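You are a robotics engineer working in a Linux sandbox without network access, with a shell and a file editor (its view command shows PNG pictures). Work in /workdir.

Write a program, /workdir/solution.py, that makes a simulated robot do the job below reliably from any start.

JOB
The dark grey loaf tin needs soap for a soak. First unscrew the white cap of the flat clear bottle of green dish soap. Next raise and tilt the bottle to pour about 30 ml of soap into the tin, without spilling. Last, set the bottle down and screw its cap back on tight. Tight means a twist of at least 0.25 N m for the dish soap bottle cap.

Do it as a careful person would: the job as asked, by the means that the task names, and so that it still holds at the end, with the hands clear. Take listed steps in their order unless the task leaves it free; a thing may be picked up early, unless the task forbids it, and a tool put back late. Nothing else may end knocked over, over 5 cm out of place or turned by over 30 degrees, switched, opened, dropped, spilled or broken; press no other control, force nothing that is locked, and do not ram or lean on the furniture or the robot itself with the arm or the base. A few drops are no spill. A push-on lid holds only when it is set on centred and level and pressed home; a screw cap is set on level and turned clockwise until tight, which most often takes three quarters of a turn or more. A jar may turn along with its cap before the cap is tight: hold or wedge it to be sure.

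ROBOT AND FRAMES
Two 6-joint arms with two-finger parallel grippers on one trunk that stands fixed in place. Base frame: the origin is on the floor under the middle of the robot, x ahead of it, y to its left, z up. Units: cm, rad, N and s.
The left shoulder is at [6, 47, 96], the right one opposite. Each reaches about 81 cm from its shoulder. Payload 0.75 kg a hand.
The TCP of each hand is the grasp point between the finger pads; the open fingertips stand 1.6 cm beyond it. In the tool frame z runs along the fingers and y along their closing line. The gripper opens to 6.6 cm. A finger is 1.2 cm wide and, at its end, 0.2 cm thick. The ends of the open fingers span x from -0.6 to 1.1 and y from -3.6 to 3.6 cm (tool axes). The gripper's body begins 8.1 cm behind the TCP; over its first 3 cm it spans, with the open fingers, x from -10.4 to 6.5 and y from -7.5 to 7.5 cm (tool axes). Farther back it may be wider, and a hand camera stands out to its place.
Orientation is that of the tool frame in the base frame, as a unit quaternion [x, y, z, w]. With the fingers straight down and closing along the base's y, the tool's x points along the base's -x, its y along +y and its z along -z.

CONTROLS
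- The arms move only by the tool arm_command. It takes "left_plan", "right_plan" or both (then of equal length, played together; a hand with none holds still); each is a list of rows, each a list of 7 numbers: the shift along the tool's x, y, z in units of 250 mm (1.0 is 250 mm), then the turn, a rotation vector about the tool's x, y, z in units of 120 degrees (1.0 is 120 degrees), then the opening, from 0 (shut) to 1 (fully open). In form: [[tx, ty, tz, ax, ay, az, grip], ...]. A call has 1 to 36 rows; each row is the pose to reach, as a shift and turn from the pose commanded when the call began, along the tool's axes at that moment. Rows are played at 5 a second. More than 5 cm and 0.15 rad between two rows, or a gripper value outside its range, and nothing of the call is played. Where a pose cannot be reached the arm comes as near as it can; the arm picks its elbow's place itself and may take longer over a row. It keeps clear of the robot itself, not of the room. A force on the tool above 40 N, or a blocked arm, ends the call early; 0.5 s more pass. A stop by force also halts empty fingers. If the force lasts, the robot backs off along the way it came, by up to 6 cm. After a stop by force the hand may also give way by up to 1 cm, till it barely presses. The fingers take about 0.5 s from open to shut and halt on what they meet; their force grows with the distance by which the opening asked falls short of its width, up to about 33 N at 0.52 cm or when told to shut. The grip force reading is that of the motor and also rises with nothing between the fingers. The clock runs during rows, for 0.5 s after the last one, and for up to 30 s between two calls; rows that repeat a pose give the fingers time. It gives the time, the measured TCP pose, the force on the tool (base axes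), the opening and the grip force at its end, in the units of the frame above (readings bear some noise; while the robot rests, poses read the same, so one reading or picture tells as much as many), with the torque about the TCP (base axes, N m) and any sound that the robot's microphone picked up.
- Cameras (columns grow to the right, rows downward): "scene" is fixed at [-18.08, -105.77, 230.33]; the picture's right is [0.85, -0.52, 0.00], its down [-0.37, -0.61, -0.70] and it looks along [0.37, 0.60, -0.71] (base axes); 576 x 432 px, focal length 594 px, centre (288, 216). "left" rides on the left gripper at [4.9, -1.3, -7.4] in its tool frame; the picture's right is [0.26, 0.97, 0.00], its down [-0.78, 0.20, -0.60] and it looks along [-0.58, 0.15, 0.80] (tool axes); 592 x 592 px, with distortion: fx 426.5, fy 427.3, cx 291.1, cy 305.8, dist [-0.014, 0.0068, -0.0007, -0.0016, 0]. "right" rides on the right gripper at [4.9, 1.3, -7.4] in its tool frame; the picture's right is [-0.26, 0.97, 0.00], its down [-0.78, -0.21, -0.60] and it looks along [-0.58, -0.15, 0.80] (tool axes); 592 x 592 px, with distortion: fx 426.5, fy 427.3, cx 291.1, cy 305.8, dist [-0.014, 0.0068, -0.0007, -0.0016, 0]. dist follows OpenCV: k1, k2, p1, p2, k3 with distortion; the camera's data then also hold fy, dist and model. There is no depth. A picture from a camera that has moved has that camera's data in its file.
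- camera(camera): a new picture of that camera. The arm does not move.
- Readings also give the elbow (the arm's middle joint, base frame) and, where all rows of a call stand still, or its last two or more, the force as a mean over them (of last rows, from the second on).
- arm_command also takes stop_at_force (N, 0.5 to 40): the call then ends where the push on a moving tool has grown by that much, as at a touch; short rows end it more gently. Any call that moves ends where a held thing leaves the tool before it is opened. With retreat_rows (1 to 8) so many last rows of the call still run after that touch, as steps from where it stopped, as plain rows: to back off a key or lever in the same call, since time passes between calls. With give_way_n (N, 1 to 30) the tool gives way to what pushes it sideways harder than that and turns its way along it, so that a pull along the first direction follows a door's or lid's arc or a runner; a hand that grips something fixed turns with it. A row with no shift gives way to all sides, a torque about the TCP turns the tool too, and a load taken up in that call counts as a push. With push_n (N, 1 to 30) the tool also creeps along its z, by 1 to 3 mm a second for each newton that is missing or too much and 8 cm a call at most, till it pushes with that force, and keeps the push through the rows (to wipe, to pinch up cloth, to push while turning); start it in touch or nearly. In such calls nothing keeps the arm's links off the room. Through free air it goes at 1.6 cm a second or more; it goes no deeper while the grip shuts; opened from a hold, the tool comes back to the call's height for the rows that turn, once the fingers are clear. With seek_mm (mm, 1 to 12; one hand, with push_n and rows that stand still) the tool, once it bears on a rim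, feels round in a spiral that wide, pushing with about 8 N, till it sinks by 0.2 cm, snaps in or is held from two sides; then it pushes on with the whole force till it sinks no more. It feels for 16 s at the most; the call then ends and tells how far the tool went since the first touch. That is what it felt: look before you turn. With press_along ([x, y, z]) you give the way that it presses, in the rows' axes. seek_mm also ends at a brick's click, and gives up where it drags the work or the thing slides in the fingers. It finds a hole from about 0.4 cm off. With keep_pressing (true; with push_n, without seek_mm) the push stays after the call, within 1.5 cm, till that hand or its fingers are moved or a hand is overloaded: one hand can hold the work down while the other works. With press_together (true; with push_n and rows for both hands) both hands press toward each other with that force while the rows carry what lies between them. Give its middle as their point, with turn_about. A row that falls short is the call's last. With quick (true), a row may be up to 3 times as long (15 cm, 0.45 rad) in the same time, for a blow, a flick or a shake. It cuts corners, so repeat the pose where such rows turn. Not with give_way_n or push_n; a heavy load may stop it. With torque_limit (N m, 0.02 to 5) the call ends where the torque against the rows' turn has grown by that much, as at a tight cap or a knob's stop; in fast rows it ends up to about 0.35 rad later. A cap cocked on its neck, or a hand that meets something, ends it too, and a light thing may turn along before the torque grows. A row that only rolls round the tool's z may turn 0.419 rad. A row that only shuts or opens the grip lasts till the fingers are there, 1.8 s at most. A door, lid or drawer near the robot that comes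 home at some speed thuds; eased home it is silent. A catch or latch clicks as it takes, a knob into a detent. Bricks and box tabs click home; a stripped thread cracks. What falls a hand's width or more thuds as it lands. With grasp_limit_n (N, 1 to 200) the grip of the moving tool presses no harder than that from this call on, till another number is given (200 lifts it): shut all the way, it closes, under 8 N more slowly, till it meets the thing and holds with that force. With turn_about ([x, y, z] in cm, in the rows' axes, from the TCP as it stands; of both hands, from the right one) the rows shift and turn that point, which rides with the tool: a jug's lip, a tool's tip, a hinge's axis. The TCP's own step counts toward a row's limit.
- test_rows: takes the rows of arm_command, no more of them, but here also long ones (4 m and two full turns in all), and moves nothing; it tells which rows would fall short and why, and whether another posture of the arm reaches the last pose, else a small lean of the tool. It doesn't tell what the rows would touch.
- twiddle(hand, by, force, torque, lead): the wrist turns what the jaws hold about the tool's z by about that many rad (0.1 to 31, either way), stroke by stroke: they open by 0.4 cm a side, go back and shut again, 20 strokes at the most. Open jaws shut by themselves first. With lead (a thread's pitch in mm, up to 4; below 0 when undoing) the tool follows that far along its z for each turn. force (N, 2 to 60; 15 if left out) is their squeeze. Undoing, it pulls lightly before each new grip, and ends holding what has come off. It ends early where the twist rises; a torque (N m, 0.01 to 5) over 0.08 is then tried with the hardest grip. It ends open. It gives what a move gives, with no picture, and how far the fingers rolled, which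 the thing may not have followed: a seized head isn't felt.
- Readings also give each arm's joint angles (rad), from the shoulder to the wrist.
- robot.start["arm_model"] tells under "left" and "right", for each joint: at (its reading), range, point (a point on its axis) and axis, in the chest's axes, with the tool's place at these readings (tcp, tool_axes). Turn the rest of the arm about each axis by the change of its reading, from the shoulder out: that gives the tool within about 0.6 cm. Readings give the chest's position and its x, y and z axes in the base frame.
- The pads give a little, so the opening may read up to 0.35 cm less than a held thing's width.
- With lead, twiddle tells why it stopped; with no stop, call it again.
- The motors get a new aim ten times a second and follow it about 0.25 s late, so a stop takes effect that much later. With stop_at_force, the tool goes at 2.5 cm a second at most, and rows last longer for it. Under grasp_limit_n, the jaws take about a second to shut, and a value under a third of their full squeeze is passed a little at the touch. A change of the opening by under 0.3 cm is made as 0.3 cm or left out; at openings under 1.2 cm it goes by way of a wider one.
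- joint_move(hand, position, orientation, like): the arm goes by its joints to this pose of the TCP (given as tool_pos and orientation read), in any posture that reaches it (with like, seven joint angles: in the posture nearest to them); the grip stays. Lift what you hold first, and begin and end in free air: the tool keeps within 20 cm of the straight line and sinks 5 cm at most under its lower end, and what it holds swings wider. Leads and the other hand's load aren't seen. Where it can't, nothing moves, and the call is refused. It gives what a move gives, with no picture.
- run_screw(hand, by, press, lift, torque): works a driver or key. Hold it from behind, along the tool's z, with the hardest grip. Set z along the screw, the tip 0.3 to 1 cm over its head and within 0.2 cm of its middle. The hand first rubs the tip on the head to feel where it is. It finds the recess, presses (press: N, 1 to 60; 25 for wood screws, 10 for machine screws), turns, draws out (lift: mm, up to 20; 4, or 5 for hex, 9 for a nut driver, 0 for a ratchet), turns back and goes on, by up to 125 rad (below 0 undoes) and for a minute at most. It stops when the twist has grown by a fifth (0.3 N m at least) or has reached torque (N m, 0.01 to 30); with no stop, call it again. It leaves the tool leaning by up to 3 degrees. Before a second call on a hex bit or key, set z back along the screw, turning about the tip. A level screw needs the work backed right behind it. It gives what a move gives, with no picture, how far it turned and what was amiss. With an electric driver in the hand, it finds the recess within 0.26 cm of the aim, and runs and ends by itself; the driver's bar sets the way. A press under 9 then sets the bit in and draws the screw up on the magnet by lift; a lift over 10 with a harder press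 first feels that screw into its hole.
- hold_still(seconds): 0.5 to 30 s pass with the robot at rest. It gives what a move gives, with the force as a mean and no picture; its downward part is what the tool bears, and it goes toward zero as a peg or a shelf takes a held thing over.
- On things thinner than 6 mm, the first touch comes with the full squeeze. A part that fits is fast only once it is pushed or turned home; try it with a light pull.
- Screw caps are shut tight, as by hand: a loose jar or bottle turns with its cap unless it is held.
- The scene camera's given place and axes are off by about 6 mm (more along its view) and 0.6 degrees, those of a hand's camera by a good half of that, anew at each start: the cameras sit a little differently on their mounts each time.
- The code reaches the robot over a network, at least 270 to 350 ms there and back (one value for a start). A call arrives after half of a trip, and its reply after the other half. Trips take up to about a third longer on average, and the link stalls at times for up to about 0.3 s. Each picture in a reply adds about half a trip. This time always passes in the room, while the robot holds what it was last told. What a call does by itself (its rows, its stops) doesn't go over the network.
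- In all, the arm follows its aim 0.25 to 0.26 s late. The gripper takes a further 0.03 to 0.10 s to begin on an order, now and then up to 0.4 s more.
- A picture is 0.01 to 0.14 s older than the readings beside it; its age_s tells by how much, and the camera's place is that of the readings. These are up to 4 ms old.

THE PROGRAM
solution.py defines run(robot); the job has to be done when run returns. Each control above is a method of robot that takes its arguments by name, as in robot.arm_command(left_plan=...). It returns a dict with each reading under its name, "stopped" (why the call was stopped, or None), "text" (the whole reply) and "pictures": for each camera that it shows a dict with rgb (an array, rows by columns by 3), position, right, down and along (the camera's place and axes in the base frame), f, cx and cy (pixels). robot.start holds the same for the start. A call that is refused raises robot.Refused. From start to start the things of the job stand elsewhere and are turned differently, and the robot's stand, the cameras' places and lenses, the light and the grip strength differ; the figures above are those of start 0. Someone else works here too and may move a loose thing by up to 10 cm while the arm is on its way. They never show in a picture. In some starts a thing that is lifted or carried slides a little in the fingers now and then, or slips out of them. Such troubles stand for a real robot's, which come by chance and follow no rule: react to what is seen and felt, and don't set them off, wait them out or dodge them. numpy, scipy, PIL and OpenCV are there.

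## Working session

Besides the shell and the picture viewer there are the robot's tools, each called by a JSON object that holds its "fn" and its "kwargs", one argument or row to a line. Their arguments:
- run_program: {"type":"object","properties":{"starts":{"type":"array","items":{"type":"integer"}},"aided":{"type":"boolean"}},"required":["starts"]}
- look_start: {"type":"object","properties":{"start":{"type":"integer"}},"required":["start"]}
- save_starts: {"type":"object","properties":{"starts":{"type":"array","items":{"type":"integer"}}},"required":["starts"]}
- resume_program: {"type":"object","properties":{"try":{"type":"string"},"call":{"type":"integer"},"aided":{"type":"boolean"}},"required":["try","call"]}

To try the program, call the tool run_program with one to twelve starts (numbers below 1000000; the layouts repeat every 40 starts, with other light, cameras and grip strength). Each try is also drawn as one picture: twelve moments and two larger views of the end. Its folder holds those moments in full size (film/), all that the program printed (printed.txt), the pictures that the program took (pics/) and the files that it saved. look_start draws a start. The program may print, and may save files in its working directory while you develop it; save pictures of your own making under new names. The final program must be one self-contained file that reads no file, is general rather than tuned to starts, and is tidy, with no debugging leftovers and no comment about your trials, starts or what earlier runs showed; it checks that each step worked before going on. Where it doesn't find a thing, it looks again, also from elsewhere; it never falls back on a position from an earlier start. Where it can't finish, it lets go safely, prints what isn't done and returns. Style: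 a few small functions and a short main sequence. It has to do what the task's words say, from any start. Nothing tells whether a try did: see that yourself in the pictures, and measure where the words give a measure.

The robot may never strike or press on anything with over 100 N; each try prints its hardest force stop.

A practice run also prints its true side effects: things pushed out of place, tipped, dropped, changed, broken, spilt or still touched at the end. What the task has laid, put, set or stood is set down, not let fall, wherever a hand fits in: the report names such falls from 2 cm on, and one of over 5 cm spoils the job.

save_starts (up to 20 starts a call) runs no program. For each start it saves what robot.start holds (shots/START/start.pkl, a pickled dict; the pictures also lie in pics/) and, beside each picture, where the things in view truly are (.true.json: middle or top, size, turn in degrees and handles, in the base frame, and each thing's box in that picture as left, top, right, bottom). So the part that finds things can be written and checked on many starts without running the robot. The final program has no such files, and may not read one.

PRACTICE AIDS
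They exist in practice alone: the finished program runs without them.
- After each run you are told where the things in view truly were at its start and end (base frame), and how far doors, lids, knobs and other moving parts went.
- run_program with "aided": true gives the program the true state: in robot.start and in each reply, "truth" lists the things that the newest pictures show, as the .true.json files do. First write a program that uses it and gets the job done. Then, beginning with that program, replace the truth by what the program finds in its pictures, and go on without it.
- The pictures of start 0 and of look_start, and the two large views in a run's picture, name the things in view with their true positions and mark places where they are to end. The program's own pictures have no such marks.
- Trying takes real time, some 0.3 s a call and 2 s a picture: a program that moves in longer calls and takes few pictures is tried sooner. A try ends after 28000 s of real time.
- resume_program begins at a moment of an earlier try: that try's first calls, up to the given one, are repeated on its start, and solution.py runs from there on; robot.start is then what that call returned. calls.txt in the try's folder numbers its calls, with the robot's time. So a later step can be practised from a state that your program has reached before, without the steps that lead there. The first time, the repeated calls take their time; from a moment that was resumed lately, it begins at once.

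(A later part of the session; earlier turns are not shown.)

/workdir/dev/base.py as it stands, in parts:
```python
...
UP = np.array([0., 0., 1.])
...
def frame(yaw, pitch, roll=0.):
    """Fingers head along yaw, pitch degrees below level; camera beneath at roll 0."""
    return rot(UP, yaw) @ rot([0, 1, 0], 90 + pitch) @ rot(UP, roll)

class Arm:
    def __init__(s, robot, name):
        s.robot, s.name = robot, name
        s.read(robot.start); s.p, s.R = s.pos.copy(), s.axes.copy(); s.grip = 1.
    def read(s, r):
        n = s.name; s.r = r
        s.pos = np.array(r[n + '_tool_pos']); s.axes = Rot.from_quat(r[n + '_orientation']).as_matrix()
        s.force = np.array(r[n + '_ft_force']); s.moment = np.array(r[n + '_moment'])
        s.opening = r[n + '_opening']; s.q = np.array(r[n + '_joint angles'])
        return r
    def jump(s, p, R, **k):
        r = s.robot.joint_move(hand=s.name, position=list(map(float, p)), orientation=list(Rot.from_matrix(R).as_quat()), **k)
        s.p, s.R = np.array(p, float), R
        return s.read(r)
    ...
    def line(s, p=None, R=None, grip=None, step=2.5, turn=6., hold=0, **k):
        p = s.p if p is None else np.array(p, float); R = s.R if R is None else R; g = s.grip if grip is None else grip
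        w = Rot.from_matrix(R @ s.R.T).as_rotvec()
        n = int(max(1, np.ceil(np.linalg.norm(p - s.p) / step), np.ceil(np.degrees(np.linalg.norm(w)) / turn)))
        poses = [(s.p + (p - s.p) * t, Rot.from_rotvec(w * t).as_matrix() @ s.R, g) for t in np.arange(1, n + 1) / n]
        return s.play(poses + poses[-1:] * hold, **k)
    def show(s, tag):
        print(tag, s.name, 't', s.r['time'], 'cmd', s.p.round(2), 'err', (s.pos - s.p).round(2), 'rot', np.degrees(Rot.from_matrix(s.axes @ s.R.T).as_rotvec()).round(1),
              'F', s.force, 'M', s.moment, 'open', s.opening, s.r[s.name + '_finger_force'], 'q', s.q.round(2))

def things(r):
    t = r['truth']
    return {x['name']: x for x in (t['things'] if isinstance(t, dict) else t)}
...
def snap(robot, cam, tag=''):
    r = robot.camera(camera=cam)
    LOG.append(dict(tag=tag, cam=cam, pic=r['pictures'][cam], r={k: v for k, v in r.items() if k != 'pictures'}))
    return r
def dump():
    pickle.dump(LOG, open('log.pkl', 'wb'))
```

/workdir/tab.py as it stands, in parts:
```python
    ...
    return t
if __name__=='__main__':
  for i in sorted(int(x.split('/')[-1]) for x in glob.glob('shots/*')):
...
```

```bash
cd /workdir/runs/003_start0; ls . pics film; head -c 5000 printed.txt; cat calls.txt | head -30
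```

```text
.:
calls.txt
film
film.png
log.pkl
pics
printed.txt
solution.py

film:
00_0s.png
01_0s.png
02_7s.png
03_7s.png
04_13s.png
05_13s.png
06_19s.png
07_19s.png
08_24s.png
09_24s.png
10_28s.png
11_28s.png

pics:
000_left.json
000_left.png
000_right.json
000_right.png
000_scene.json
000_scene.png
003_right.json
003_right.png
006_right.json
006_right.png
008_right.json
008_right.png
011_right.json
011_right.png
013_right.json
013_right.png
016_right.json
016_right.png
018_left.json
018_left.png
020_left.json
020_left.png
023_left.json
023_left.png
[{'name': 'dish soap bottle', 'centre': [58.4, -13.4, 100.7], 'size': [7.9, 4.5, 21.4], 'yaw': 140.0, 'tilt': 0, 'foot_top_z': [90.0, 111.3]}, {'name': 'loaf tin', 'centre': [57.4, 20.9, 93.5], 'size': [25.0, 13.0, 7.0], 'yaw': 9.0, 'tilt': 0, 'foot_top_z': [90.0, 97.0]}, {'name': 'dish brush', 'centre': [37.0, 75.0, 92.0], 'size': [25.0, 5.0, 3.9], 'yaw': -90.0, 'tilt': 0, 'foot_top_z': [90.0, 93.9], 'handles': [[36.9, 81.5, 91.3]]}, {'name': 'porridge bowl', 'centre': [65.5, 38.5, 93.4], 'size': [15.0, 14.8, 6.8], 'yaw': -90.0, 'tilt': 0, 'foot_top_z': [90.0, 96.8]}, {'name': 'dish soap bottle cap', 'centre': [58.4, -13.4, 110.8], 'size': [3.0, 3.0, 1.8], 'yaw': 140.0, 'tilt': 0, 'foot_top_z': [109.9, 111.7]}]
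still right t 1.3 cmd [ 30.05 -46.97 115.84] err [-0.01  0.01 -0.01] rot [ 0.1  0.  -0. ] F [0.3 1.1 1.5] M [-0.09  0.02 -0.02] open 6.6 0.1 q [ 0.   -0.34  0.    1.58  0.    1.9  -0.  ]
time: 1.3
left_tool_pos: [30.05, 47.01, 115.77]
left_orientation: [-0.001, 1.0, 0.001, -0.004]
left_ft_force: [-2.4, 1.3, -1.5]
left_mean force: [-1.63, 0.88, -1.37]
left_moment: [-0.15, 0.07, -0.01]
left_opening: 6.6
left_finger_force: 0.1
left_joint angles: [0.002, -0.337, 0.0, 1.587, -0.003, 1.899, 0.0]
left_elbow: [1.7, 46.99, 126.32]
right_tool_pos: [30.04, -46.96, 115.83]
right_orientation: [-0.002, 1.0, 0.001, -0.003]
right_ft_force: [0.3, 1.1, 1.5]
right_mean force: [0.72, 0.42, 0.81]
right_moment: [-0.09, 0.02, -0.02]
right_opening: 6.6
right_finger_force: 0.1
right_joint angles: [0.0, -0.337, 0.0, 1.583, 0.002, 1.901, -0.003]
right_elbow: [1.69, -46.99, 126.29]
right joints allow a turn about the tool's z of: [2.967, -2.967]
chest position: [-0.01, 0.0, 95.99]
chest axes: [[1.0, 0.0, 0.0], [0.0, 1.0, 0.0], [0.0, 0.0, 1.0]]
dict_keys(['stopped', 'text', 'time', 'left_tool_pos', 'left_orientation', 'left_ft_force', 'left_mean force', 'left_moment', 'left_opening', 'left_finger_force', 'left_joint angles', 'left_elbow', 'right_tool_pos', 'right_orientation', 'right_ft_force', 'right_mean force', 'right_moment', 'right_opening', 'right_finger_force', 'right_joint angles', 'right_elbow', "right joints allow a turn about the tool's z of", 'chest position', 'chest axes', 'truth', 'pictures']) dict_keys([])
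look right t 4.2 cmd [ 37.35 -26.89 118.  ] err [-0.2  -0.15 -0.19] rot [-0.4  0.4 -0.4] F [-10.8  -6.7 -10.9] M [-0.13  0.39  0.03] open 6.6 0.1 q [ 0.57 -0.13  0.    1.35 -0.    1.58  0.01]
[('dish soap bottle', None), ('loaf tin', None), ('dish soap bottle cap', None), ('dish brush', None), ('porridge bowl', None)]
look right t 7.0 cmd [ 43.25 -23.12 106.  ] err [-0.04 -0.12  0.44] rot [-0.4 -0.2 -0.4] F [ 1.2 -0.2  7.5] M [-0.23  0.37 -0.01] open 6.6 0.1 q [ 0.57 -0.1   0.    1.79 -0.01  0.84  0.01]
[('dish soap bottle', None), ('loaf tin', None), ('dish soap bottle cap', None), ('dish brush', None), ('porridge bowl', None), ('used mug', None)]
look right t 9.6 cmd [ 50.91 -25.23 102.  ] err [-0.19 -0.1  -0.12] rot [-0.5  0.1 -0. ] F [-15.2  -2.9  -4.1] M [-0.04 -0.3  -0.2 ] open 6.6 0.0 q [ 0.28  0.15  0.    1.67  0.59  0.86 -1.02]
[('dish soap bottle', None), ('loaf tin', None), ('dish soap bottle cap', None), ('dish brush', None), ('used mug', None), ('tap lever', None), ('tap temperature collar', None), ('china salt pot', None), ('porridge bowl', None), ('olive oil bottle cap', None), ('olive oil bottle', None)]
look right t 13.0 cmd [ 44.53 -15.27 102.  ] err [-0.08 -0.32 -0.17] rot [-0.5  0.1 -0.2] F [-10.  -12.7  -4.1] M [ 0.37 -0.08  0.19] open 6.6 0.0 q [ 0.86  0.15  0.    1.68 -0.6   0.86  1.02]
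[('dish soap bottle', None), ('loaf tin', None), ('dish soap bottle cap', None), ('dish brush', None), ('used mug', None), ('top drawer', None), ('porridge bowl', None), ('china salt pot', None)]
look right t 15.9 cmd [ 46.61 -20.96 102.  ] err [ 0.22  0.13 -1.28] rot [-1.4  1.  -0.6] F [11.7 10.1 -1. ] M [-0.32  0.22 -0.2 ] open 6.6 0.1 q [ 0.58 -0.02  0.    2.11 -0.6   0.04  0.6 ]
[('dish soap bottle', None), ('loaf tin', None), ('dish soap bottle cap', None), ('dish brush', None), ('used mug', None), ('top drawer', None), ('porridge bowl', None), ('china salt pot', None), ('tap lever', None)]
look right t 18.8 cmd [ 44.93 -22.04 100.  ] err [ 0.19 -0.04  0.44] rot [-0.2 -0.2 -0.1] F [2.5 0.7 7.8] M [-0.2   0.39  0.01] open 6.6 0.1 q [ 0.57  0.12  0.    2.42  0.   -0.97 -0.01]
[('dish soap bottle', None), ('loaf tin', None), ('dish soap bottle cap', None), ('dish brush', None), ('used mug', None), ('top drawer', None), ('porridge bowl', None), ('used fork', None)]
taken
look left t 22.0 cmd [ 32.  25. 125.] err [-0.41  3.93 -1.74] rot [-0.1 -0.3  5.4] F [-11.9  10.8 -19.6] M [-0.25 -0.3  -0.06] open 6.6 0.1 q [ 0.62  0.03  0.    0.92 -0.    2.19  0.18]
[('dish soap bottle', None), ('loaf tin', None), ('dish soap bottle cap', None), ('used mug', None), ('top drawer', None)]
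look left t 23.6 cmd [ 35.  15. 125.] err [-3.36 13.58 -1.86] rot [-5.7 -8.4 20. ] F [-11.8   9.2 -19.6] M [-0.22 -0.27  0.06] open 61 1.3 s arm_command
2 4.2 s arm_command
3 4.6 s camera
4 7.0 s arm_command
5 7.3 s camera
6 9.6 s arm_command
7 9.9 s camera
8 13.0 s arm_command
9 13.3 s camera
10 15.9 s arm_command
11 16.3 s camera
12 18.8 s arm_command
13 19.1 s camera
14 22.0 s arm_command
15 22.3 s camera
16 23.6 s arm_command
17 23.9 s camera
18 26.9 s arm_command
19 27.3 s camera
```

```bash
cd /workdir; cat > dev/mont.py <<'E'
import sys,pickle,numpy as np,cv2
def mont(ims,cols=3,out='/tmp/m.png',scale=1):
    h=max(i.shape[0] for i in ims);w=max(i.shape[1] for i in ims)
    rows=(len(ims)+cols-1)//cols
    W=np.zeros((rows*h,cols*w,3),'u1')
    for k,i in enumerate(ims):
        if i.ndim==2: i=np.dstack([i]*3)
        W[k//cols*h:k//cols*h+i.shape[0],k%cols*w:k%cols*w+i.shape[1]]=i
    if scale!=1: W=cv2.resize(W,None,fx=scale,fy=scale,interpolation=cv2.INTER_AREA if scale<1 else cv2.INTER_CUBIC)
    cv2.imwrite(out,W[...,::-1])
def upright(p):
    im=p['rgb']
    return np.ascontiguousarray(im[::-1,::-1] if p['down'][2]>0 else im)
if __name__=='__main__':
    L=pickle.load(open(sys.argv[1]+'/log.pkl','rb'))
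    idx=eval(sys.argv[2]) if len(sys.argv)>2 and sys.argv[2] else range(len(L))
    ims=[]
    for i in idx:
        im=upright(L[i]['pic']).copy(); cv2.putText(im,f"{i} {L[i]['tag']}",(5,20),0,.6,(255,255,0),2); ims.append(im)
    mont(ims,int(sys.argv[3]) if len(sys.argv)>3 else 3,scale=float(sys.argv[4]) if len(sys.argv)>4 else 1)
E
python3 dev/mont.py runs/003_start0 "range(6)"
```

```text
(no output)
```

View /tmp/m.png

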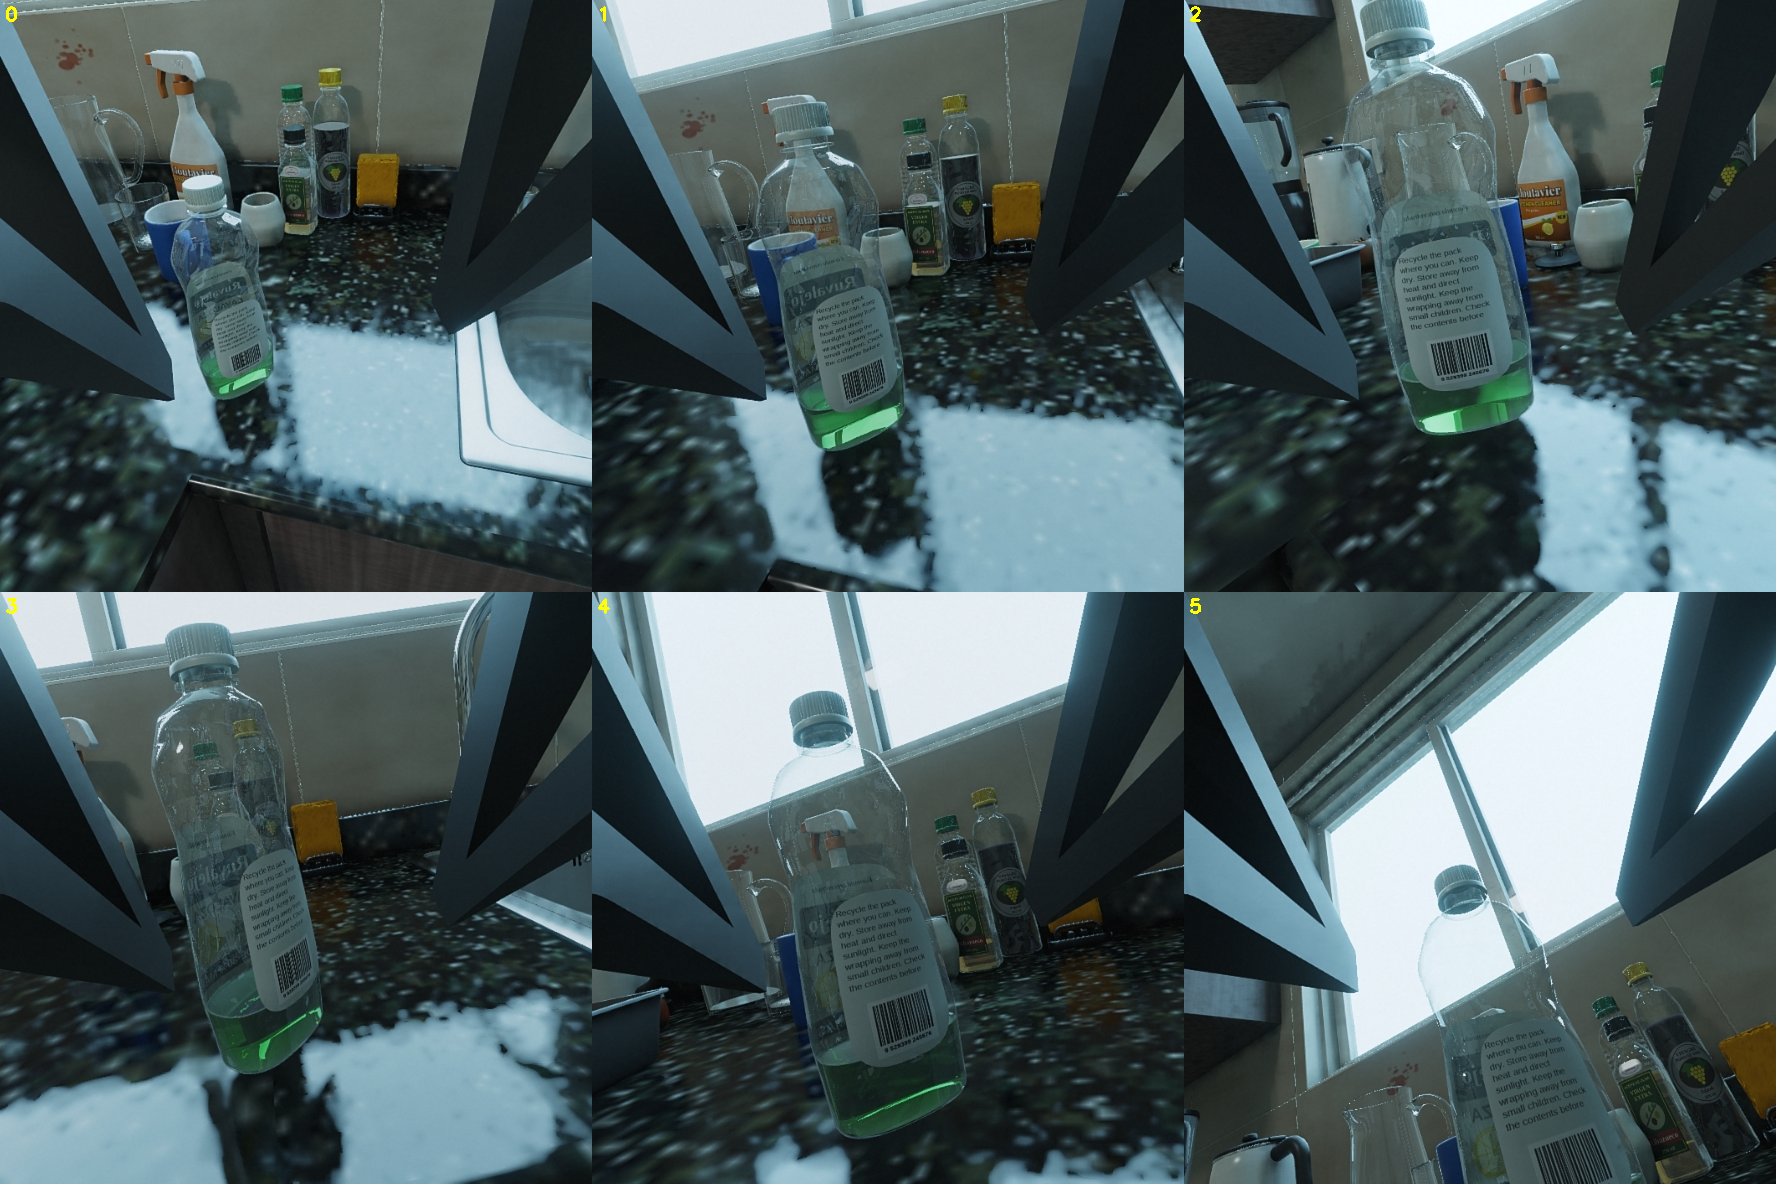

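```bash
cd /workdir; cat > dev/ov.py <<'E'
import sys,pickle,numpy as np,cv2
sys.path.insert(0,'/workdir/dev')
from mont import *
def proj(p,P):
    P=np.atleast_2d(P)-p['position']; M=np.array([p['right'],p['down'],p['along']])
    K=np.array([[p['f'],0,p['cx']],[0,p.get('fy',p['f']),p['cy']],[0,0,1]])
    return cv2.projectPoints((P@M.T).astype('f8'),np.zeros(3),np.zeros(3),K,np.array(p.get('dist',np.zeros(5)),float))[0][:,0]
def overlay(e):
    p=e['pic'];im=p['rgb'].copy()
    for o in e['r']['truth']:
        if o['name'] in('loaf tin','dish soap bottle','dish soap bottle cap'):
            a=np.radians(o['yaw']);R=np.array([[np.cos(a),-np.sin(a)],[np.sin(a),np.cos(a)]])
            for z in o['foot_top_z']:
                if 'tin' in o['name']: k=np.array(((1,1),(1,-1),(-1,-1),(-1,1)))
                else: t=np.linspace(0,6.283,30);k=np.c_[np.cos(t),np.sin(t)]
                P=np.c_[o['centre'][:2]+(k*o['size'][:2]/2)@R.T,np.full(len(k),z)]
                if ((P-p['position'])@p['along']).min()>1:
                    cv2.polylines(im,[proj(p,P).astype('i4')],True,(255,0,255),1)
    return upright(dict(p,rgb=im))
if __name__=='__main__':
    L=pickle.load(open(sys.argv[1]+'/log.pkl','rb'))
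    mont([overlay(L[i]) for i in eval(sys.argv[2])],3,scale=float(sys.argv[3]) if len(sys.argv)>3 else 1)
E
python3 dev/ov.py runs/003_start0 "[0,2,3,5,6,8]"
```

```text
(no output)
```

View /tmp/m.png

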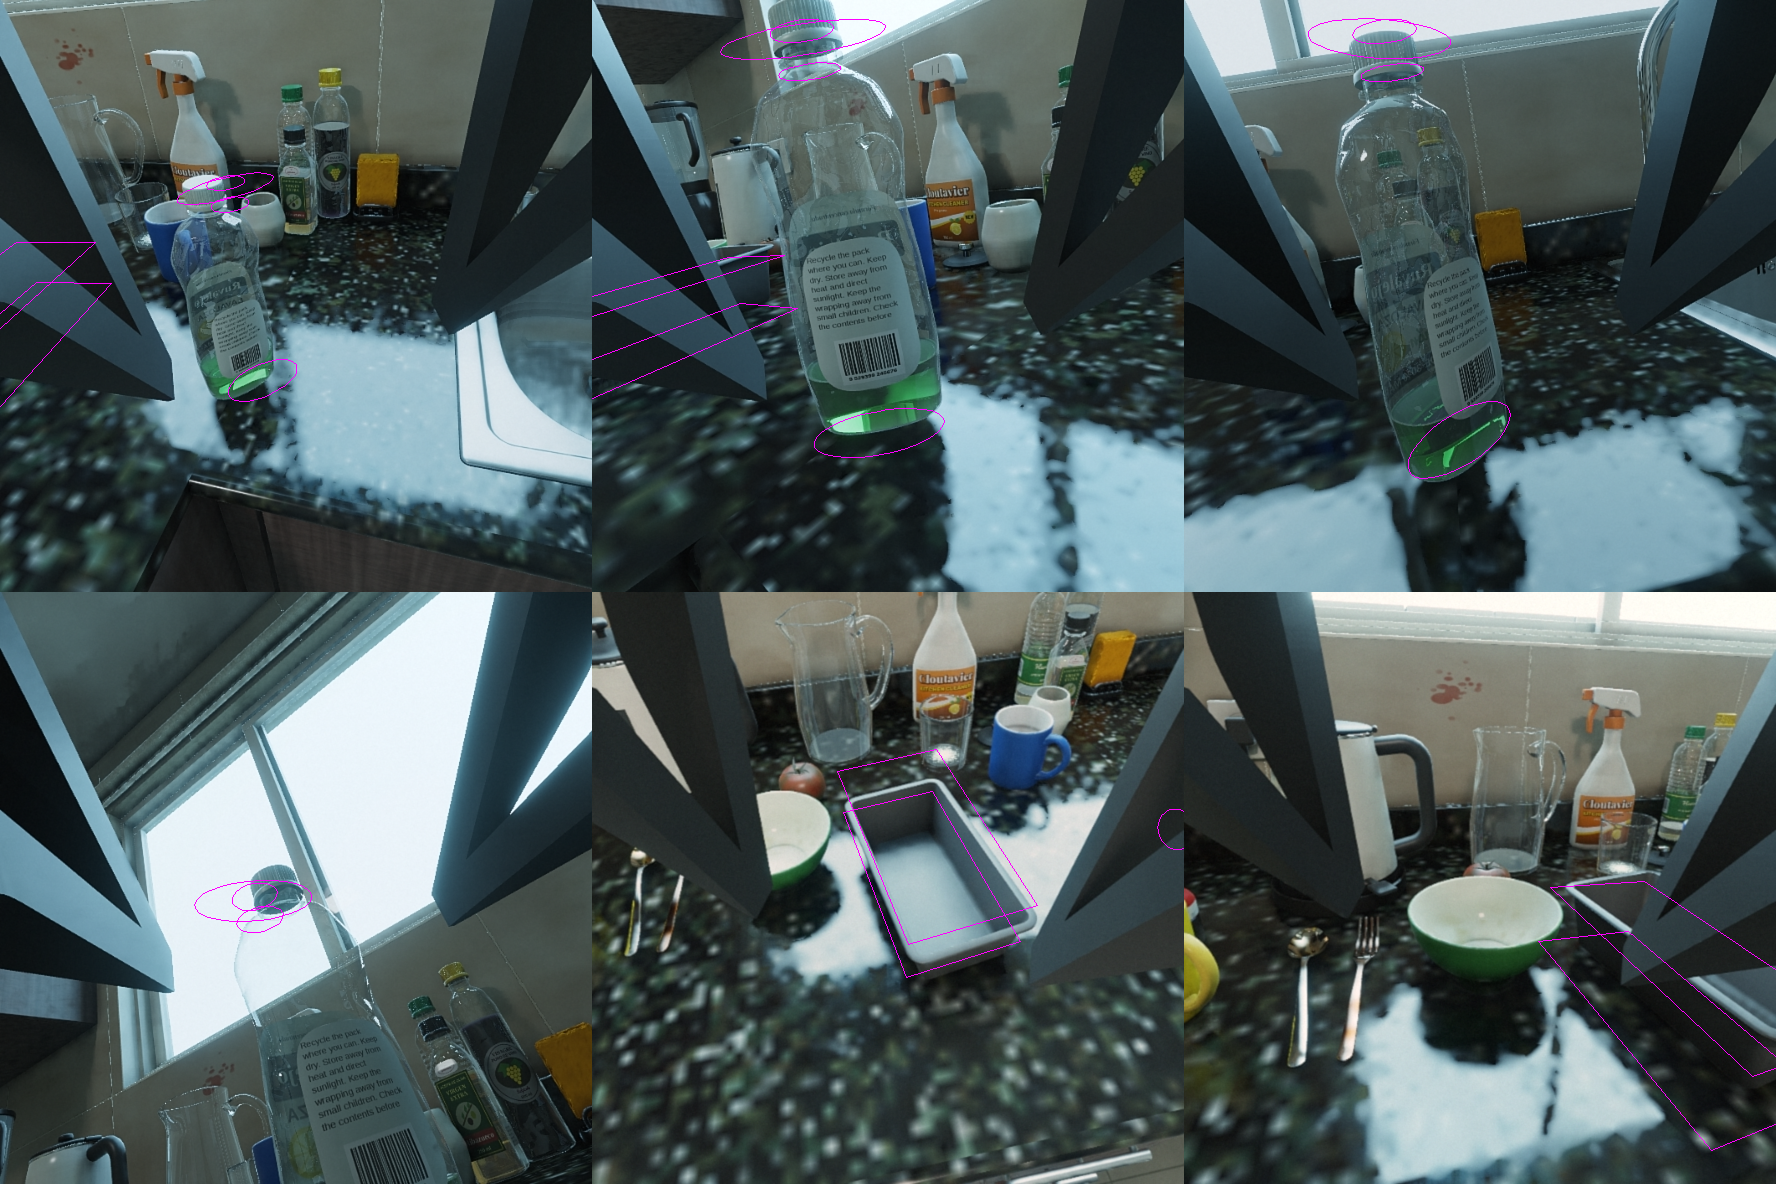

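```bash
cd /workdir; cat >> dev/base.py <<'E'
def tr(r, *names):
    T = things(r)
    for n in names or ('dish soap bottle', 'dish soap bottle cap', 'loaf tin'):
        if n in T: print('   ', {k: v for k, v in T[n].items() if k not in ('size',)})
def head(a): return np.array([np.cos(np.radians(a)), np.sin(np.radians(a)), 0.])
def extra(r):
    skip = ('left_', 'right_', 'chest', 'time')
    return ' | '.join(l for l in r['text'].split('\n') if not l.startswith(skip))
E
cat > dev/e2.py <<'E'
def run(robot):
    T = things(robot.start); b = np.array(T['dish soap bottle']['centre']); yaw = T['dish soap bottle']['yaw']
    A = Arm(robot, 'right'); L = Arm(robot, 'left')
    g = np.array([b[0], b[1], 100.])
    A.line(g - 12 * head(yaw) + 8 * UP, frame(yaw, 0)); A.line(g - 8 * head(yaw)); A.show('pre'); tr(snap(robot, 'right', 'pre'))
    A.line(g, step=1.5); A.show('at'); snap(robot, 'right', 'at')
    A.line(grip=0, hold=3); A.show('shut'); tr(snap(robot, 'right', 'shut'))
    A.line(g + 10 * UP); A.show('lift'); tr(snap(robot, 'right', 'lift'))
    S = np.array([31, 13, 100.])
    A.line(S + 10 * UP, frame(67, 0)); A.show('over'); tr(snap(robot, 'right', 'over'))
    A.line(S + 1.5 * UP); A.show('low')
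    for k in range(4):
        A.line(A.p - .6 * UP, hold=1); A.show('down')
    r = snap(robot, 'right', 'down'); tr(r)
    c = np.array(things(r)['dish soap bottle cap']['centre'])
    L.line(c + [-6, 8, 6], frame(-54, 90)); L.show('near'); snap(robot, 'left', 'near')
    L.line(c + [0, 0, 5]); L.show('above'); snap(robot, 'left', 'above')
    L.line(c + [0, 0, 5] + (L.p - L.pos), hold=1); L.show('above'); snap(robot, 'left', 'above')
    L.line(L.p - 4.2 * UP, step=1); L.show('at'); snap(robot, 'left', 'at')
    r = L.read(robot.twiddle(hand='left', by=-12, force=30, lead=-3)); print(extra(r)); L.show('twiddled'); A.read(r); A.show('hold')
    tr(snap(robot, 'left', 'tw')); snap(robot, 'right', 'tw'); snap(robot, 'scene')
    dump()
E
cat dev/base.py dev/e2.py > solution.py
```

```text
(no output)
```

{"fn": "run_program", "kwargs": {
  "starts": [1],
  "aided": true
}}

```text
start 1: the program ran to its end; ended at 38 s after 29 calls; force stops 0; side effects: none; picture: runs/004_start1/film.png
truly, at the start (base frame, cm): dish soap bottle middle [48.3, -7.8, 100.7], turned 42.0 degrees; loaf tin middle [53.1, 14.1, 93.5], turned -82.0 degrees; porridge bowl middle [60.5, 43.5, 93.4], turned -90.0 degrees; dish brush middle [32.0, 80.0, 92.0], turned -90.0 degrees; used fork middle [60.0, 56.0, 91.1], turned -6.0 degrees; dish soap bottle cap middle [48.3, -7.8, 110.8], turned 42.0 degrees; greasy spoon middle [60.0, 61.0, 90.9], turned 3.0 degrees; mug of coffee middle [59.0, 71.5, 94.7], turned -120.0 degrees
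truly, at the end (base frame, cm): dish soap bottle middle [48.3, -7.8, 100.7], turned 42.0 degrees; loaf tin middle [53.1, 14.1, 93.5], turned -82.0 degrees; dish soap bottle cap middle [48.3, -7.8, 110.8], turned 42.0 degrees; top drawer middle [47.5, 18.4, 77.4], slid to 0.0 (shut 0.0, open 42.0); used mug middle [71.0, 6.5, 94.7], turned -140.0 degrees; porridge bowl middle [60.5, 43.5, 93.4], turned -90.0 degrees; furred glass middle [79.0, 17.0, 94.6], turned -90.0 degrees; second drawer middle [47.4, 18.4, 60.9], slid to 0.0 (shut 0.0, open 42.0)
truly, parts that move: top drawer slides from 0 (shut) to 420 (open) mm: 0 at the start, 0 to 0 on the way, 0 at the end; tap lever turns from 0 (shut) to 26 (open) degrees: 0 at the start, 0 to 0 on the way, 0 at the end; second drawer slides from 0 (shut) to 420 (open) mm: 0 at the start, 0 to 0 on the way, 0 at the end
  0.32  3.  ]
down right t 21.4 cmd [ 31.   13.  100.3] err [-1.27 -7.1   0.78] rot [-9.8 16.  -7.3] F [-0.4  5.5  9. ] M [-0.68 -0.33  0.34] open 0.0 25.7 q [ 1.19  0.28  0.    1.88 -2.77  0.33  3.  ]
down right t 22.6 cmd [31.  13.  99.7] err [-1.47 -7.25  0.85] rot [-10.   15.5  -7.2] F [-0.7  5.6  9.4] M [-0.73 -0.42  0.33] open 0.0 25.3 q [ 1.19  0.28  0.    1.9  -2.78  0.35  3.  ]
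down right t 23.9 cmd [31.  13.  99.1] err [-1.75 -7.24  0.89] rot [-9.7 16.3 -7.5] F [0.9 4.1 7.4] M [-0.65 -0.3   0.33] open 0.0 25.5 q [ 1.2   0.29  0.    1.91 -2.76  0.37  3.  ]
    {'name': 'dish soap bottle', 'centre': [48.3, -7.8, 100.7], 'yaw': 42.0, 'tilt': 0, 'foot_top_z': [90.0, 111.3]}
    {'name': 'dish soap bottle cap', 'centre': [48.3, -7.8, 110.8], 'yaw': 42.0, 'tilt': 0, 'foot_top_z': [109.9, 111.7]}
    {'name': 'loaf tin', 'centre': [53.1, 14.1, 93.5], 'yaw': -82.0, 'tilt': 0, 'foot_top_z': [90.0, 97.0]}
near left t 28.1 cmd [ 42.3   0.2 116.8] err [-4.02 15.87 -0.65] rot [ 0.3 -0.2 18.4] F [-17.1  18.3 -19.5] M [-0.25 -0.31  0.06] open 6.59 0.1 q [ 0.77  0.52  0.    0.45 -0.    2.18  0.14]
above left t 29.6 cmd [ 48.3  -7.8 115.8] err [-9.83 23.61  0.26] rot [-0.1 -0.4 18.3] F [-18.7  18.7 -21.3] M [-0.74 -0.78  0.04] open 6.59 0.1 q [ 0.77  0.53  0.    0.43 -0.    2.18  0.14]
above left t 31.2 cmd [ 58.13 -31.41 115.54] err [-19.33  46.91   0.46] rot [-0.7 -0.8 18.3] F [-18.6  20.1 -24.4] M [-1.67 -1.8  -0.02] open 6.59 0.0 q [ 0.77  0.55  0.    0.4  -0.    2.17  0.14]
at left t 33.6 cmd [ 58.13 -31.41 111.34] err [-19.24  46.84  -0.9 ] rot [ 1.7  1.  18.4] F [ 20.5 -20.1  14. ] M [0.29 0.29 0.08] open 6.59 0.0 q [ 0.77  0.42  0.    0.82 -0.    1.93  0.14]
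fingers rolled: 0.0 | strokes: 0 | stopped: the jaws are shut, and hold nothing
twiddled left t 36.8 cmd [ 58.13 -31.41 111.34] err [-19.27  46.87  -0.9 ] rot [ 1.7  1.  18.4] F [ 19.6 -16.7  12. ] M [0.27 0.33 0.04] open 0.0 25.2 q [ 0.77  0.42  0.    0.83 -0.    1.92  0.14]
hold right t 36.8 cmd [31.  13.  99.1] err [-1.83 -7.27  0.49] rot [-10.   16.8  -7.8] F [-2.1 -1.4  5.4] M [-0.42 -0.4   0.27] open 0.0 26.1 q [ 1.2   0.29  0.    1.91 -2.75  0.37  3.  ]
    {'name': 'dish soap bottle', 'centre': [48.3, -7.8, 100.7], 'yaw': 42.0, 'tilt': 0, 'foot_top_z': [90.0, 111.3]}
    {'name': 'dish soap bottle cap', 'centre': [48.3, -7.8, 110.8], 'yaw': 42.0, 'tilt': 0, 'foot_top_z': [109.9, 111.7]}
    {'name': 'loaf tin', 'centre': [53.1, 14.1, 93.5], 'yaw': -82.0, 'tilt': 0, 'foot_top_z': [90.0, 97.0]}
```

```bash
cd /workdir; grep -v "^ " runs/004_start1/printed.txt | head -9; python3 dev/mont.py runs/004_start1 "[0,1,2,11]" 4 .7
```

```text
pre right t 5.7 cmd [ 42.35 -13.15 100.  ] err [-4.74 -8.55  1.42] rot [-7.8 19.1 -7.3] F [2.9 0.3 8.9] M [-0.22  0.25  0.04] open 6.59 0.1 q [ 0.72 -0.26  0.    2.49 -2.84  0.32  3.  ]
at right t 8.2 cmd [ 48.3  -7.8 100. ] err [-5.09 -9.51 -1.9 ] rot [-10.8  17.8  -7.1] F [-11.2  -6.2   0.4] M [-0.35 -0.63  0.24] open 6.59 0.0 q [ 0.71  0.04  0.    2.29 -2.91  0.4   3.  ]
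shut right t 10.8 cmd [ 48.3  -7.8 100. ] err [-5.   -9.42 -1.89] rot [-11.   17.7  -7.1] F [-9.6 -2.5  1.9] M [-0.25 -0.5   0.04] open 0.0 25.8 q [ 0.71  0.04  0.    2.28 -2.91  0.4   3.  ]
lift right t 13.1 cmd [ 48.3  -7.8 110. ] err [-1.22 -8.12 -4.61] rot [-9.6 21.  -7.1] F [-1.   3.9 -9. ] M [ 0.07 -0.3  -0.13] open 0.0 25.5 q [ 0.66  0.    0.    2.02 -2.62  0.06  2.74]
over right t 16.6 cmd [ 31.  13. 110.] err [ 1.86 -6.36 -0.49] rot [-8.5 19.3 -7.6] F [ -7.4 -11.6   3.3] M [-0.08  0.    0.15] open 0.0 25.2 q [ 1.12  0.22  0.    1.66 -1.99  0.06  2.25]
low right t 18.9 cmd [ 31.   13.  101.5] err [-0.84 -6.95  0.74] rot [-9.9 15.3 -6.6] F [-1.6  5.4  8.4] M [-0.7  -0.52  0.31] open 0.0 26.1 q [ 1.18  0.26  0.    1.86 -2.79  0.3   3.  ]
down right t 20.1 cmd [ 31.   13.  100.9] err [-1.07 -7.02  0.67] rot [-9.5 16.2 -7.2] F [-0.1  4.9  7.7] M [-0.41 -0.54  0.25] open 0.0 25.7 q [ 1.19  0.27  0.    1.87 -2.77  0.32  3.  ]
down right t 21.4 cmd [ 31.   13.  100.3] err [-1.27 -7.1   0.78] rot [-9.8 16.  -7.3] F [-0.4  5.5  9. ] M [-0.68 -0.33  0.34] open 0.0 25.7 q [ 1.19  0.28  0.    1.88 -2.77  0.33  3.  ]
down right t 22.6 cmd [31.  13.  99.7] err [-1.47 -7.25  0.85] rot [-10.   15.5  -7.2] F [-0.7  5.6  9.4] M [-0.73 -0.42  0.33] open 0.0 25.3 q [ 1.19  0.28  0.    1.9  -2.78  0.35  3.  ]
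```

View /tmp/m.png

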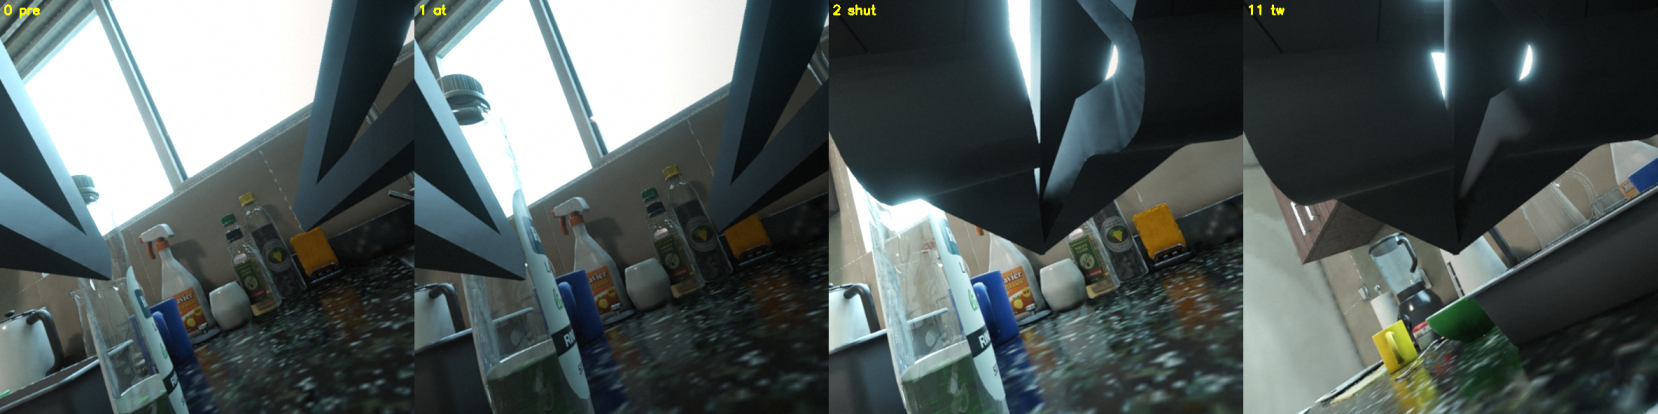

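```bash
cd /workdir; cat >> dev/base.py <<'E'
LO = np.array([-3.05, -1.81, -1, .035, -3.05, -1.83, -3.05]); HI = np.array([3.05, 1.22, 1, 3.1, 3.05, 2.19, 3.05])
def ik(name, p, R):
    """Both wrist solutions (elbow up); empty if out of reach."""
    side = 1 if name == 'right' else -1
    w = np.asarray(p) - 19.97 * R[:, 2] - [6, -47 * side, 96]
    a, b, d = 30.59, 29.99, np.linalg.norm(w)
    if d > a + b: return []
    pan = np.arctan2(w[1], w[0]); lean = np.arccos(w[2] / d)
    upper = lean - np.arccos((a * a + d * d - b * b) / (2 * a * d)); fore = lean + np.arccos((b * b + d * d - a * a) / (2 * b * d))
    x, y, z = Rot.from_matrix(Rot.from_euler('ZY', [pan, fore]).as_matrix().T @ R).as_euler('ZYZ')
    wrap = lambda t: (t + np.pi) % (2 * np.pi) - np.pi
    return [np.array([side * pan, upper - .196, 0, fore - upper + .196, side * wrap(x + k), s * y, side * wrap(z + k)]) for k, s in ((0, 1), (np.pi, -1))]
def natural(name, p, R):
    return min(ik(name, p, R), key=lambda q: abs(q[4]) + abs(q[6]))
E
cat > dev/t.py <<'E'
exec(open('/workdir/dev/base.py').read())
np.set_printoptions(precision=2,suppress=True,linewidth=160)
for run in('003_start0','004_start1'):
  for e in pickle.load(open(f'/workdir/runs/{run}/log.pkl','rb'))[:9]:
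    n=e['cam'];r=e['r']
    print(n,np.array(r[n+'_joint angles']),*ik(n,r[n+'_tool_pos'],Rot.from_quat(r[n+'_orientation']).as_matrix()))
E
python3 dev/t.py
```

```text
Traceback (most recent call last):
  File "/workdir/dev/t.py", line 6, in <module>
    print(n,np.array(r[n+'_joint angles']),*ik(n,r[n+'_tool_pos'],Rot.from_quat(r[n+'_orientation']).as_matrix()))
                     ~^^^^^^^^^^^^^^^^^^^
KeyError: 'right_joint angles'
```

```bash
cd /workdir; python3 - <<'E'
import pickle
e=pickle.load(open('/workdir/runs/004_start1/log.pkl','rb'))[0]
print(e['r'].keys(), e['r']['text'])
E
cat > dev/t.py <<'E'
exec(open('/workdir/dev/base.py').read())
np.set_printoptions(precision=2,suppress=True,linewidth=160)
print(ik('right',[44.53-.08,-15.27-.32,102-.17],frame(32.66+25,50)), '[ 0.28  0.15  0.    1.67  0.59  0.86 -1.02]')
print(ik('right',[50.91-.19,-25.23-.1,102-.12],frame(32.66+25,50)))
print(ik('right',[44.93+.19,-22.04,100.44],frame(32.66,0)), '[ 0.57  0.12  0.    2.42  0.   -0.97 -0.01]')
print(ik('left',[32-.41,25+3.93,125-1.74],frame(-30+5.4,90)),'[ 0.62  0.03  0.    0.92 -0.    2.19  0.18]')
print(ik('left',[45-7.09,30+15.36,115-2.6],Rot.from_rotvec(np.radians([-5.5,-7.5,19.6])).as_matrix()@frame(-45,70)),'[-0.11 -0.41  0.    1.85  0.27  1.27 -0.57]')
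E
python3 dev/t.py
```

```text
dict_keys(['stopped', 'text', 'taken', 'truth']) taken
[array([ 0.58,  0.1 ,  0.  ,  1.75,  0.43,  0.69, -0.68]), array([ 0.58,  0.1 ,  0.  ,  1.75, -2.71, -0.69,  2.46])] [ 0.28  0.15  0.    1.67  0.59  0.86 -1.02]
[array([ 0.28,  0.15,  0.  ,  1.68,  0.6 ,  0.85, -1.03]), array([ 0.28,  0.15,  0.  ,  1.68, -2.54, -0.85,  2.12])]
[array([ 0.57,  0.12,  0.  ,  2.42,  3.14,  0.97, -3.14]), array([ 0.57,  0.12,  0.  ,  2.42, -0.  , -0.97,  0.  ])] [ 0.57  0.12  0.    2.42  0.   -0.97 -0.01]
[array([ 0.61,  0.03,  0.  ,  0.92, -0.  ,  2.19,  0.19]), array([ 0.61,  0.03,  0.  ,  0.92,  3.14, -2.19, -2.96])] [ 0.62  0.03  0.    0.92 -0.    2.19  0.18]
[array([-0.11, -0.41,  0.  ,  1.85,  0.28,  1.27, -0.58]), array([-0.11, -0.41,  0.  ,  1.85, -2.87, -1.27,  2.56])] [-0.11 -0.41  0.    1.85  0.27  1.27 -0.57]
```

```bash
cd /workdir; python3 - <<'E'
s=open('dev/base.py').read()
s=s.replace("""    def jump(s, p, R, **k):
""","""    def jump(s, p, R, **k):
        k.setdefault('like', [float(x) for x in natural(s.name, p, R)])
""")
s=s.replace("""r={k: v for k, v in r.items() if k != 'pictures'}))""","""r={k: v for k, v in r.items() if k != 'pictures'}, arms={a.name: dict(pos=a.pos, axes=a.axes, q=a.q, p=a.p, R=a.R, opening=a.opening) for a in ARMS}))""")
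s=s.replace("s.grip = 1.\n","s.grip = 1.; ARMS.append(s)\n",1).replace("class Arm:","ARMS = []\nclass Arm:")
open('dev/base.py','w').write(s)
s=open('dev/e2.py').read()
s=s.replace("A.line(g - 12 * head(yaw) + 8 * UP, frame(yaw, 0));","A.jump(g - 12 * head(yaw) + 8 * UP, frame(yaw, 0)); A.show('jump');")
s=s.replace("L.line(c + [-6, 8, 6], frame(-54, 90))","L.line(c + [-6, 8, 5], frame(-54, 90))")
open('dev/e2.py','w').write(s)
E
cat dev/base.py dev/e2.py > solution.py
```

```text
(no output)
```

{"fn": "run_program", "kwargs": {
  "starts": [1],
  "aided": true
}}

```text
start 1: the program ran to its end; ended at 87 s after 29 calls; force stops 0; side effects: dish soap is still touched; dish soap/cap is still touched; picture: runs/005_start1/film.png
truly, at the start (base frame, cm): dish soap bottle middle [48.3, -7.8, 100.7], turned 42.0 degrees; loaf tin middle [53.1, 14.1, 93.5], turned -82.0 degrees; porridge bowl middle [60.5, 43.5, 93.4], turned -90.0 degrees; dish brush middle [32.0, 80.0, 92.0], turned -90.0 degrees; used fork middle [60.0, 56.0, 91.1], turned -6.0 degrees; dish soap bottle cap middle [48.3, -7.8, 110.8], turned 42.0 degrees; greasy spoon middle [60.0, 61.0, 90.9], turned 3.0 degrees; mug of coffee middle [59.0, 71.5, 94.7], turned -120.0 degrees
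truly, at the end (base frame, cm): dish soap bottle middle [31.7, 12.7, 100.8], turned 69.0 degrees; loaf tin middle [53.1, 14.1, 93.5], turned -82.0 degrees; dish soap bottle cap middle [32.2, 12.3, 111.0], turned -157.0 degrees; top drawer middle [47.5, 18.4, 77.4], slid to 0.0 (shut 0.0, open 42.0); used mug middle [71.0, 6.5, 94.7], turned -140.0 degrees; second drawer middle [47.4, 18.4, 60.9], slid to 0.0 (shut 0.0, open 42.0); porridge bowl middle [60.5, 43.5, 93.4], turned -90.0 degrees
truly, parts that move: top drawer slides from 0 (shut) to 420 (open) mm: 0 at the start, 0 to 0 on the way, 0 at the end; tap lever turns from 0 (shut) to 26 (open) degrees: 0 at the start, 0 to 0 on the way, 0 at the end; second drawer slides from 0 (shut) to 420 (open) mm: 0 at the start, 0 to 0 on the way, 0 at the end
.    1.65  0.01 -0.62 -0.01]
down right t 20.9 cmd [ 31.   13.  100.3] err [ 0.13 -0.1  -0.75] rot [-1.   0.4  0. ] F [2.6 4.1 4.5] M [-0.46  0.13  0.08] open 3.96 32.0 q [ 1.18  0.57  0.    1.66  0.01 -0.63 -0.01]
down right t 22.2 cmd [31.  13.  99.7] err [ 0.12 -0.1  -0.63] rot [-0.8  0.3 -0. ] F [2.4 4.3 5.8] M [-0.43  0.12  0.09] open 3.96 32.3 q [ 1.18  0.58  0.    1.66  0.01 -0.65 -0.01]
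down right t 23.4 cmd [31.  13.  99.1] err [ 0.12 -0.1  -0.04] rot [-0.1  0.   0. ] F [1.8 3.4 7.7] M [-0.58  0.14  0.04] open 3.96 32.8 q [ 1.18  0.58  0.    1.66  0.01 -0.67 -0.01]
    {'name': 'dish soap bottle', 'centre': [31.8, 12.8, 100.7], 'yaw': 67.0, 'tilt': 3, 'foot_top_z': [89.9, 111.5]}
    {'name': 'dish soap bottle cap', 'centre': [32.2, 12.5, 110.8], 'yaw': 67.0, 'tilt': 3, 'foot_top_z': [109.9, 111.8]}
    {'name': 'loaf tin', 'centre': [53.1, 14.1, 93.5], 'yaw': -82.0, 'tilt': 0, 'foot_top_z': [90.0, 97.0]}
near left t 27.1 cmd [ 26.2  20.5 115.8] err [-0.16  0.25 -0.18] rot [ 0.5 -0.1  0.3] F [ -8.   11.9 -13.9] M [-0.32 -0.27  0.01] open 6.59 0.1 q [ 0.92 -0.04  0.    1.3  -0.01  1.89 -0.02]
above left t 29.3 cmd [ 32.2  12.5 115.8] err [-0.16  0.11 -0.18] rot [ 0.6 -0.1 -0. ] F [-13.7  19.6 -19.6] M [-0.31 -0.17 -0.01] open 6.59 0.1 q [ 0.92  0.39  0.    0.7  -0.01  2.07 -0.02]
above left t 31.1 cmd [ 32.36  12.39 115.98] err [-0.14 -0.01 -0.13] rot [ 0.6 -0.2  0.1] F [-15.2  22.  -20.1] M [-0.35 -0.19 -0.07] open 6.59 0.0 q [ 0.93  0.41  0.    0.65 -0.01  2.09 -0.02]
at left t 33.6 cmd [ 32.36  12.39 111.78] err [ 0.22 -0.41 -1.24] rot [ 1.9  0.7 -0. ] F [ 15.  -21.3  12.7] M [0.29 0.3  0.05] open 6.59 0.0 q [ 0.92  0.35  0.    0.94 -0.01  1.88 -0.02]
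fingers rolled: -2.234 | strokes: 6 | stopped: the arm has no room for the strokes
twiddled left t 85.5 cmd [ 32.36  12.39 111.78] err [-0.52 -0.32 -1.18] rot [  0.9  -1.  175.8] F [-5.5  6.4 -0.1] M [-0.28 -0.15  0.04] open 2.76 32.6 q [0.93 0.31 0.   1.   0.   1.85 3.06]
hold right t 85.5 cmd [31.  13.  99.1] err [ 0.02 -0.12 -0.05] rot [-0.2 -0.5 -0. ] F [ 1.2  1.3 -1.1] M [ 0.11 -0.07  0.  ] open 3.95 32.4 q [ 1.18  0.58  0.    1.66  0.01 -0.68 -0.02]
    {'name': 'dish soap bottle', 'centre': [31.7, 12.7, 100.8], 'yaw': 69.0, 'tilt': 4, 'foot_top_z': [89.9, 111.6]}
    {'name': 'dish soap bottle cap', 'centre': [32.2, 12.3, 111.0], 'yaw': -157.0, 'tilt': 4, 'foot_top_z': [110.0, 112.0]}
    {'name': 'loaf tin', 'centre': [53.1, 14.1, 93.5], 'yaw': -82.0, 'tilt': 0, 'foot_top_z': [90.0, 97.0]}
```

```bash
cd /workdir; grep -v "cap'\|tin'" runs/005_start1/printed.txt | head -13; python3 dev/mont.py runs/005_start1 "[0,1,2,3,5,6,7,8,9,10,11,12]" 4 .72
```

```text
jump right t 3.8 cmd [ 39.38 -15.83 108.  ] err [ 0.1  -0.09 -0.12] rot [-0.1  0.2 -0.1] F [ 1.7 -0.4  8.8] M [-0.28  0.34 -0.01] open 6.59 0.1 q [ 0.76 -0.13  0.    2.36  0.05 -0.66 -0.04]
pre right t 5.4 cmd [ 42.35 -13.15 100.  ] err [-0.35 -0.41 -0.74] rot [-0.8  0.8 -0.1] F [-6.5 -8.8  5.7] M [-0.27  0.26 -0.06] open 6.59 0.1 q [ 0.76  0.2   0.    2.33  0.04 -0.94 -0.02]
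    {'name': 'dish soap bottle', 'centre': [48.3, -7.8, 100.7], 'yaw': 42.0, 'tilt': 0, 'foot_top_z': [90.0, 111.3]}
at right t 8.0 cmd [ 48.3  -7.8 100. ] err [-0.27 -0.15 -0.75] rot [-0.7  0.6  0.2] F [-11.1  -9.1   2. ] M [ 0.28 -0.23 -0.07] open 6.59 0.0 q [ 0.76  0.39  0.    2.    0.03 -0.8  -0.02]
shut right t 10.4 cmd [ 48.3  -7.8 100. ] err [-0.13 -0.1  -0.71] rot [-0.3  0.8 -0.1] F [-7.8 -7.3  4.7] M [-0.05  0.04  0.02] open 3.96 32.7 q [ 0.76  0.39  0.    2.    0.03 -0.8  -0.02]
    {'name': 'dish soap bottle', 'centre': [48.8, -8.2, 100.7], 'yaw': 42.0, 'tilt': 3, 'foot_top_z': [90.0, 111.5]}
lift right t 12.6 cmd [ 48.3  -7.8 110. ] err [ 0.32  0.27 -3.51] rot [-2.4  2.7  0. ] F [ -1.6  -0.7 -11.6] M [ 0.27 -0.17 -0.01] open 3.96 32.6 q [ 0.75  0.24  0.    1.9   0.04 -0.5  -0.04]
    {'name': 'dish soap bottle', 'centre': [49.2, -7.8, 107.9], 'yaw': 42.0, 'tilt': 4, 'foot_top_z': [96.9, 118.9]}
over right t 16.1 cmd [ 31.  13. 110.] err [ 0.05 -0.29 -1.42] rot [-1.3  0.5 -0.1] F [ -8.6 -17.7  -3. ] M [ 0.38 -0.1  -0.05] open 3.96 32.6 q [ 1.18  0.41  0.    1.58  0.02 -0.39 -0.02]
    {'name': 'dish soap bottle', 'centre': [31.7, 12.6, 110.3], 'yaw': 67.0, 'tilt': 3, 'foot_top_z': [99.4, 121.1]}
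low right t 18.3 cmd [ 31.   13.  101.5] err [ 0.15 -0.07 -0.67] rot [-0.9  0.3 -0. ] F [2.7 4.6 4. ] M [-0.38  0.15  0.02] open 3.96 32.6 q [ 1.18  0.54  0.    1.65  0.01 -0.6  -0.01]
down right t 19.7 cmd [ 31.   13.  100.9] err [ 0.14 -0.06 -0.78] rot [-1.   0.4 -0. ] F [2.4 4.  4.4] M [-0.36  0.09  0.06] open 3.96 32.7 q [ 1.18  0.56  0.    1.65  0.01 -0.62 -0.01]
down right t 20.9 cmd [ 31.   13.  100.3] err [ 0.13 -0.1  -0.75] rot [-1.   0.4  0. ] F [2.6 4.1 4.5] M [-0.46  0.13  0.08] open 3.96 32.0 q [ 1.18  0.57  0.    1.66  0.01 -0.63 -0.01]
```

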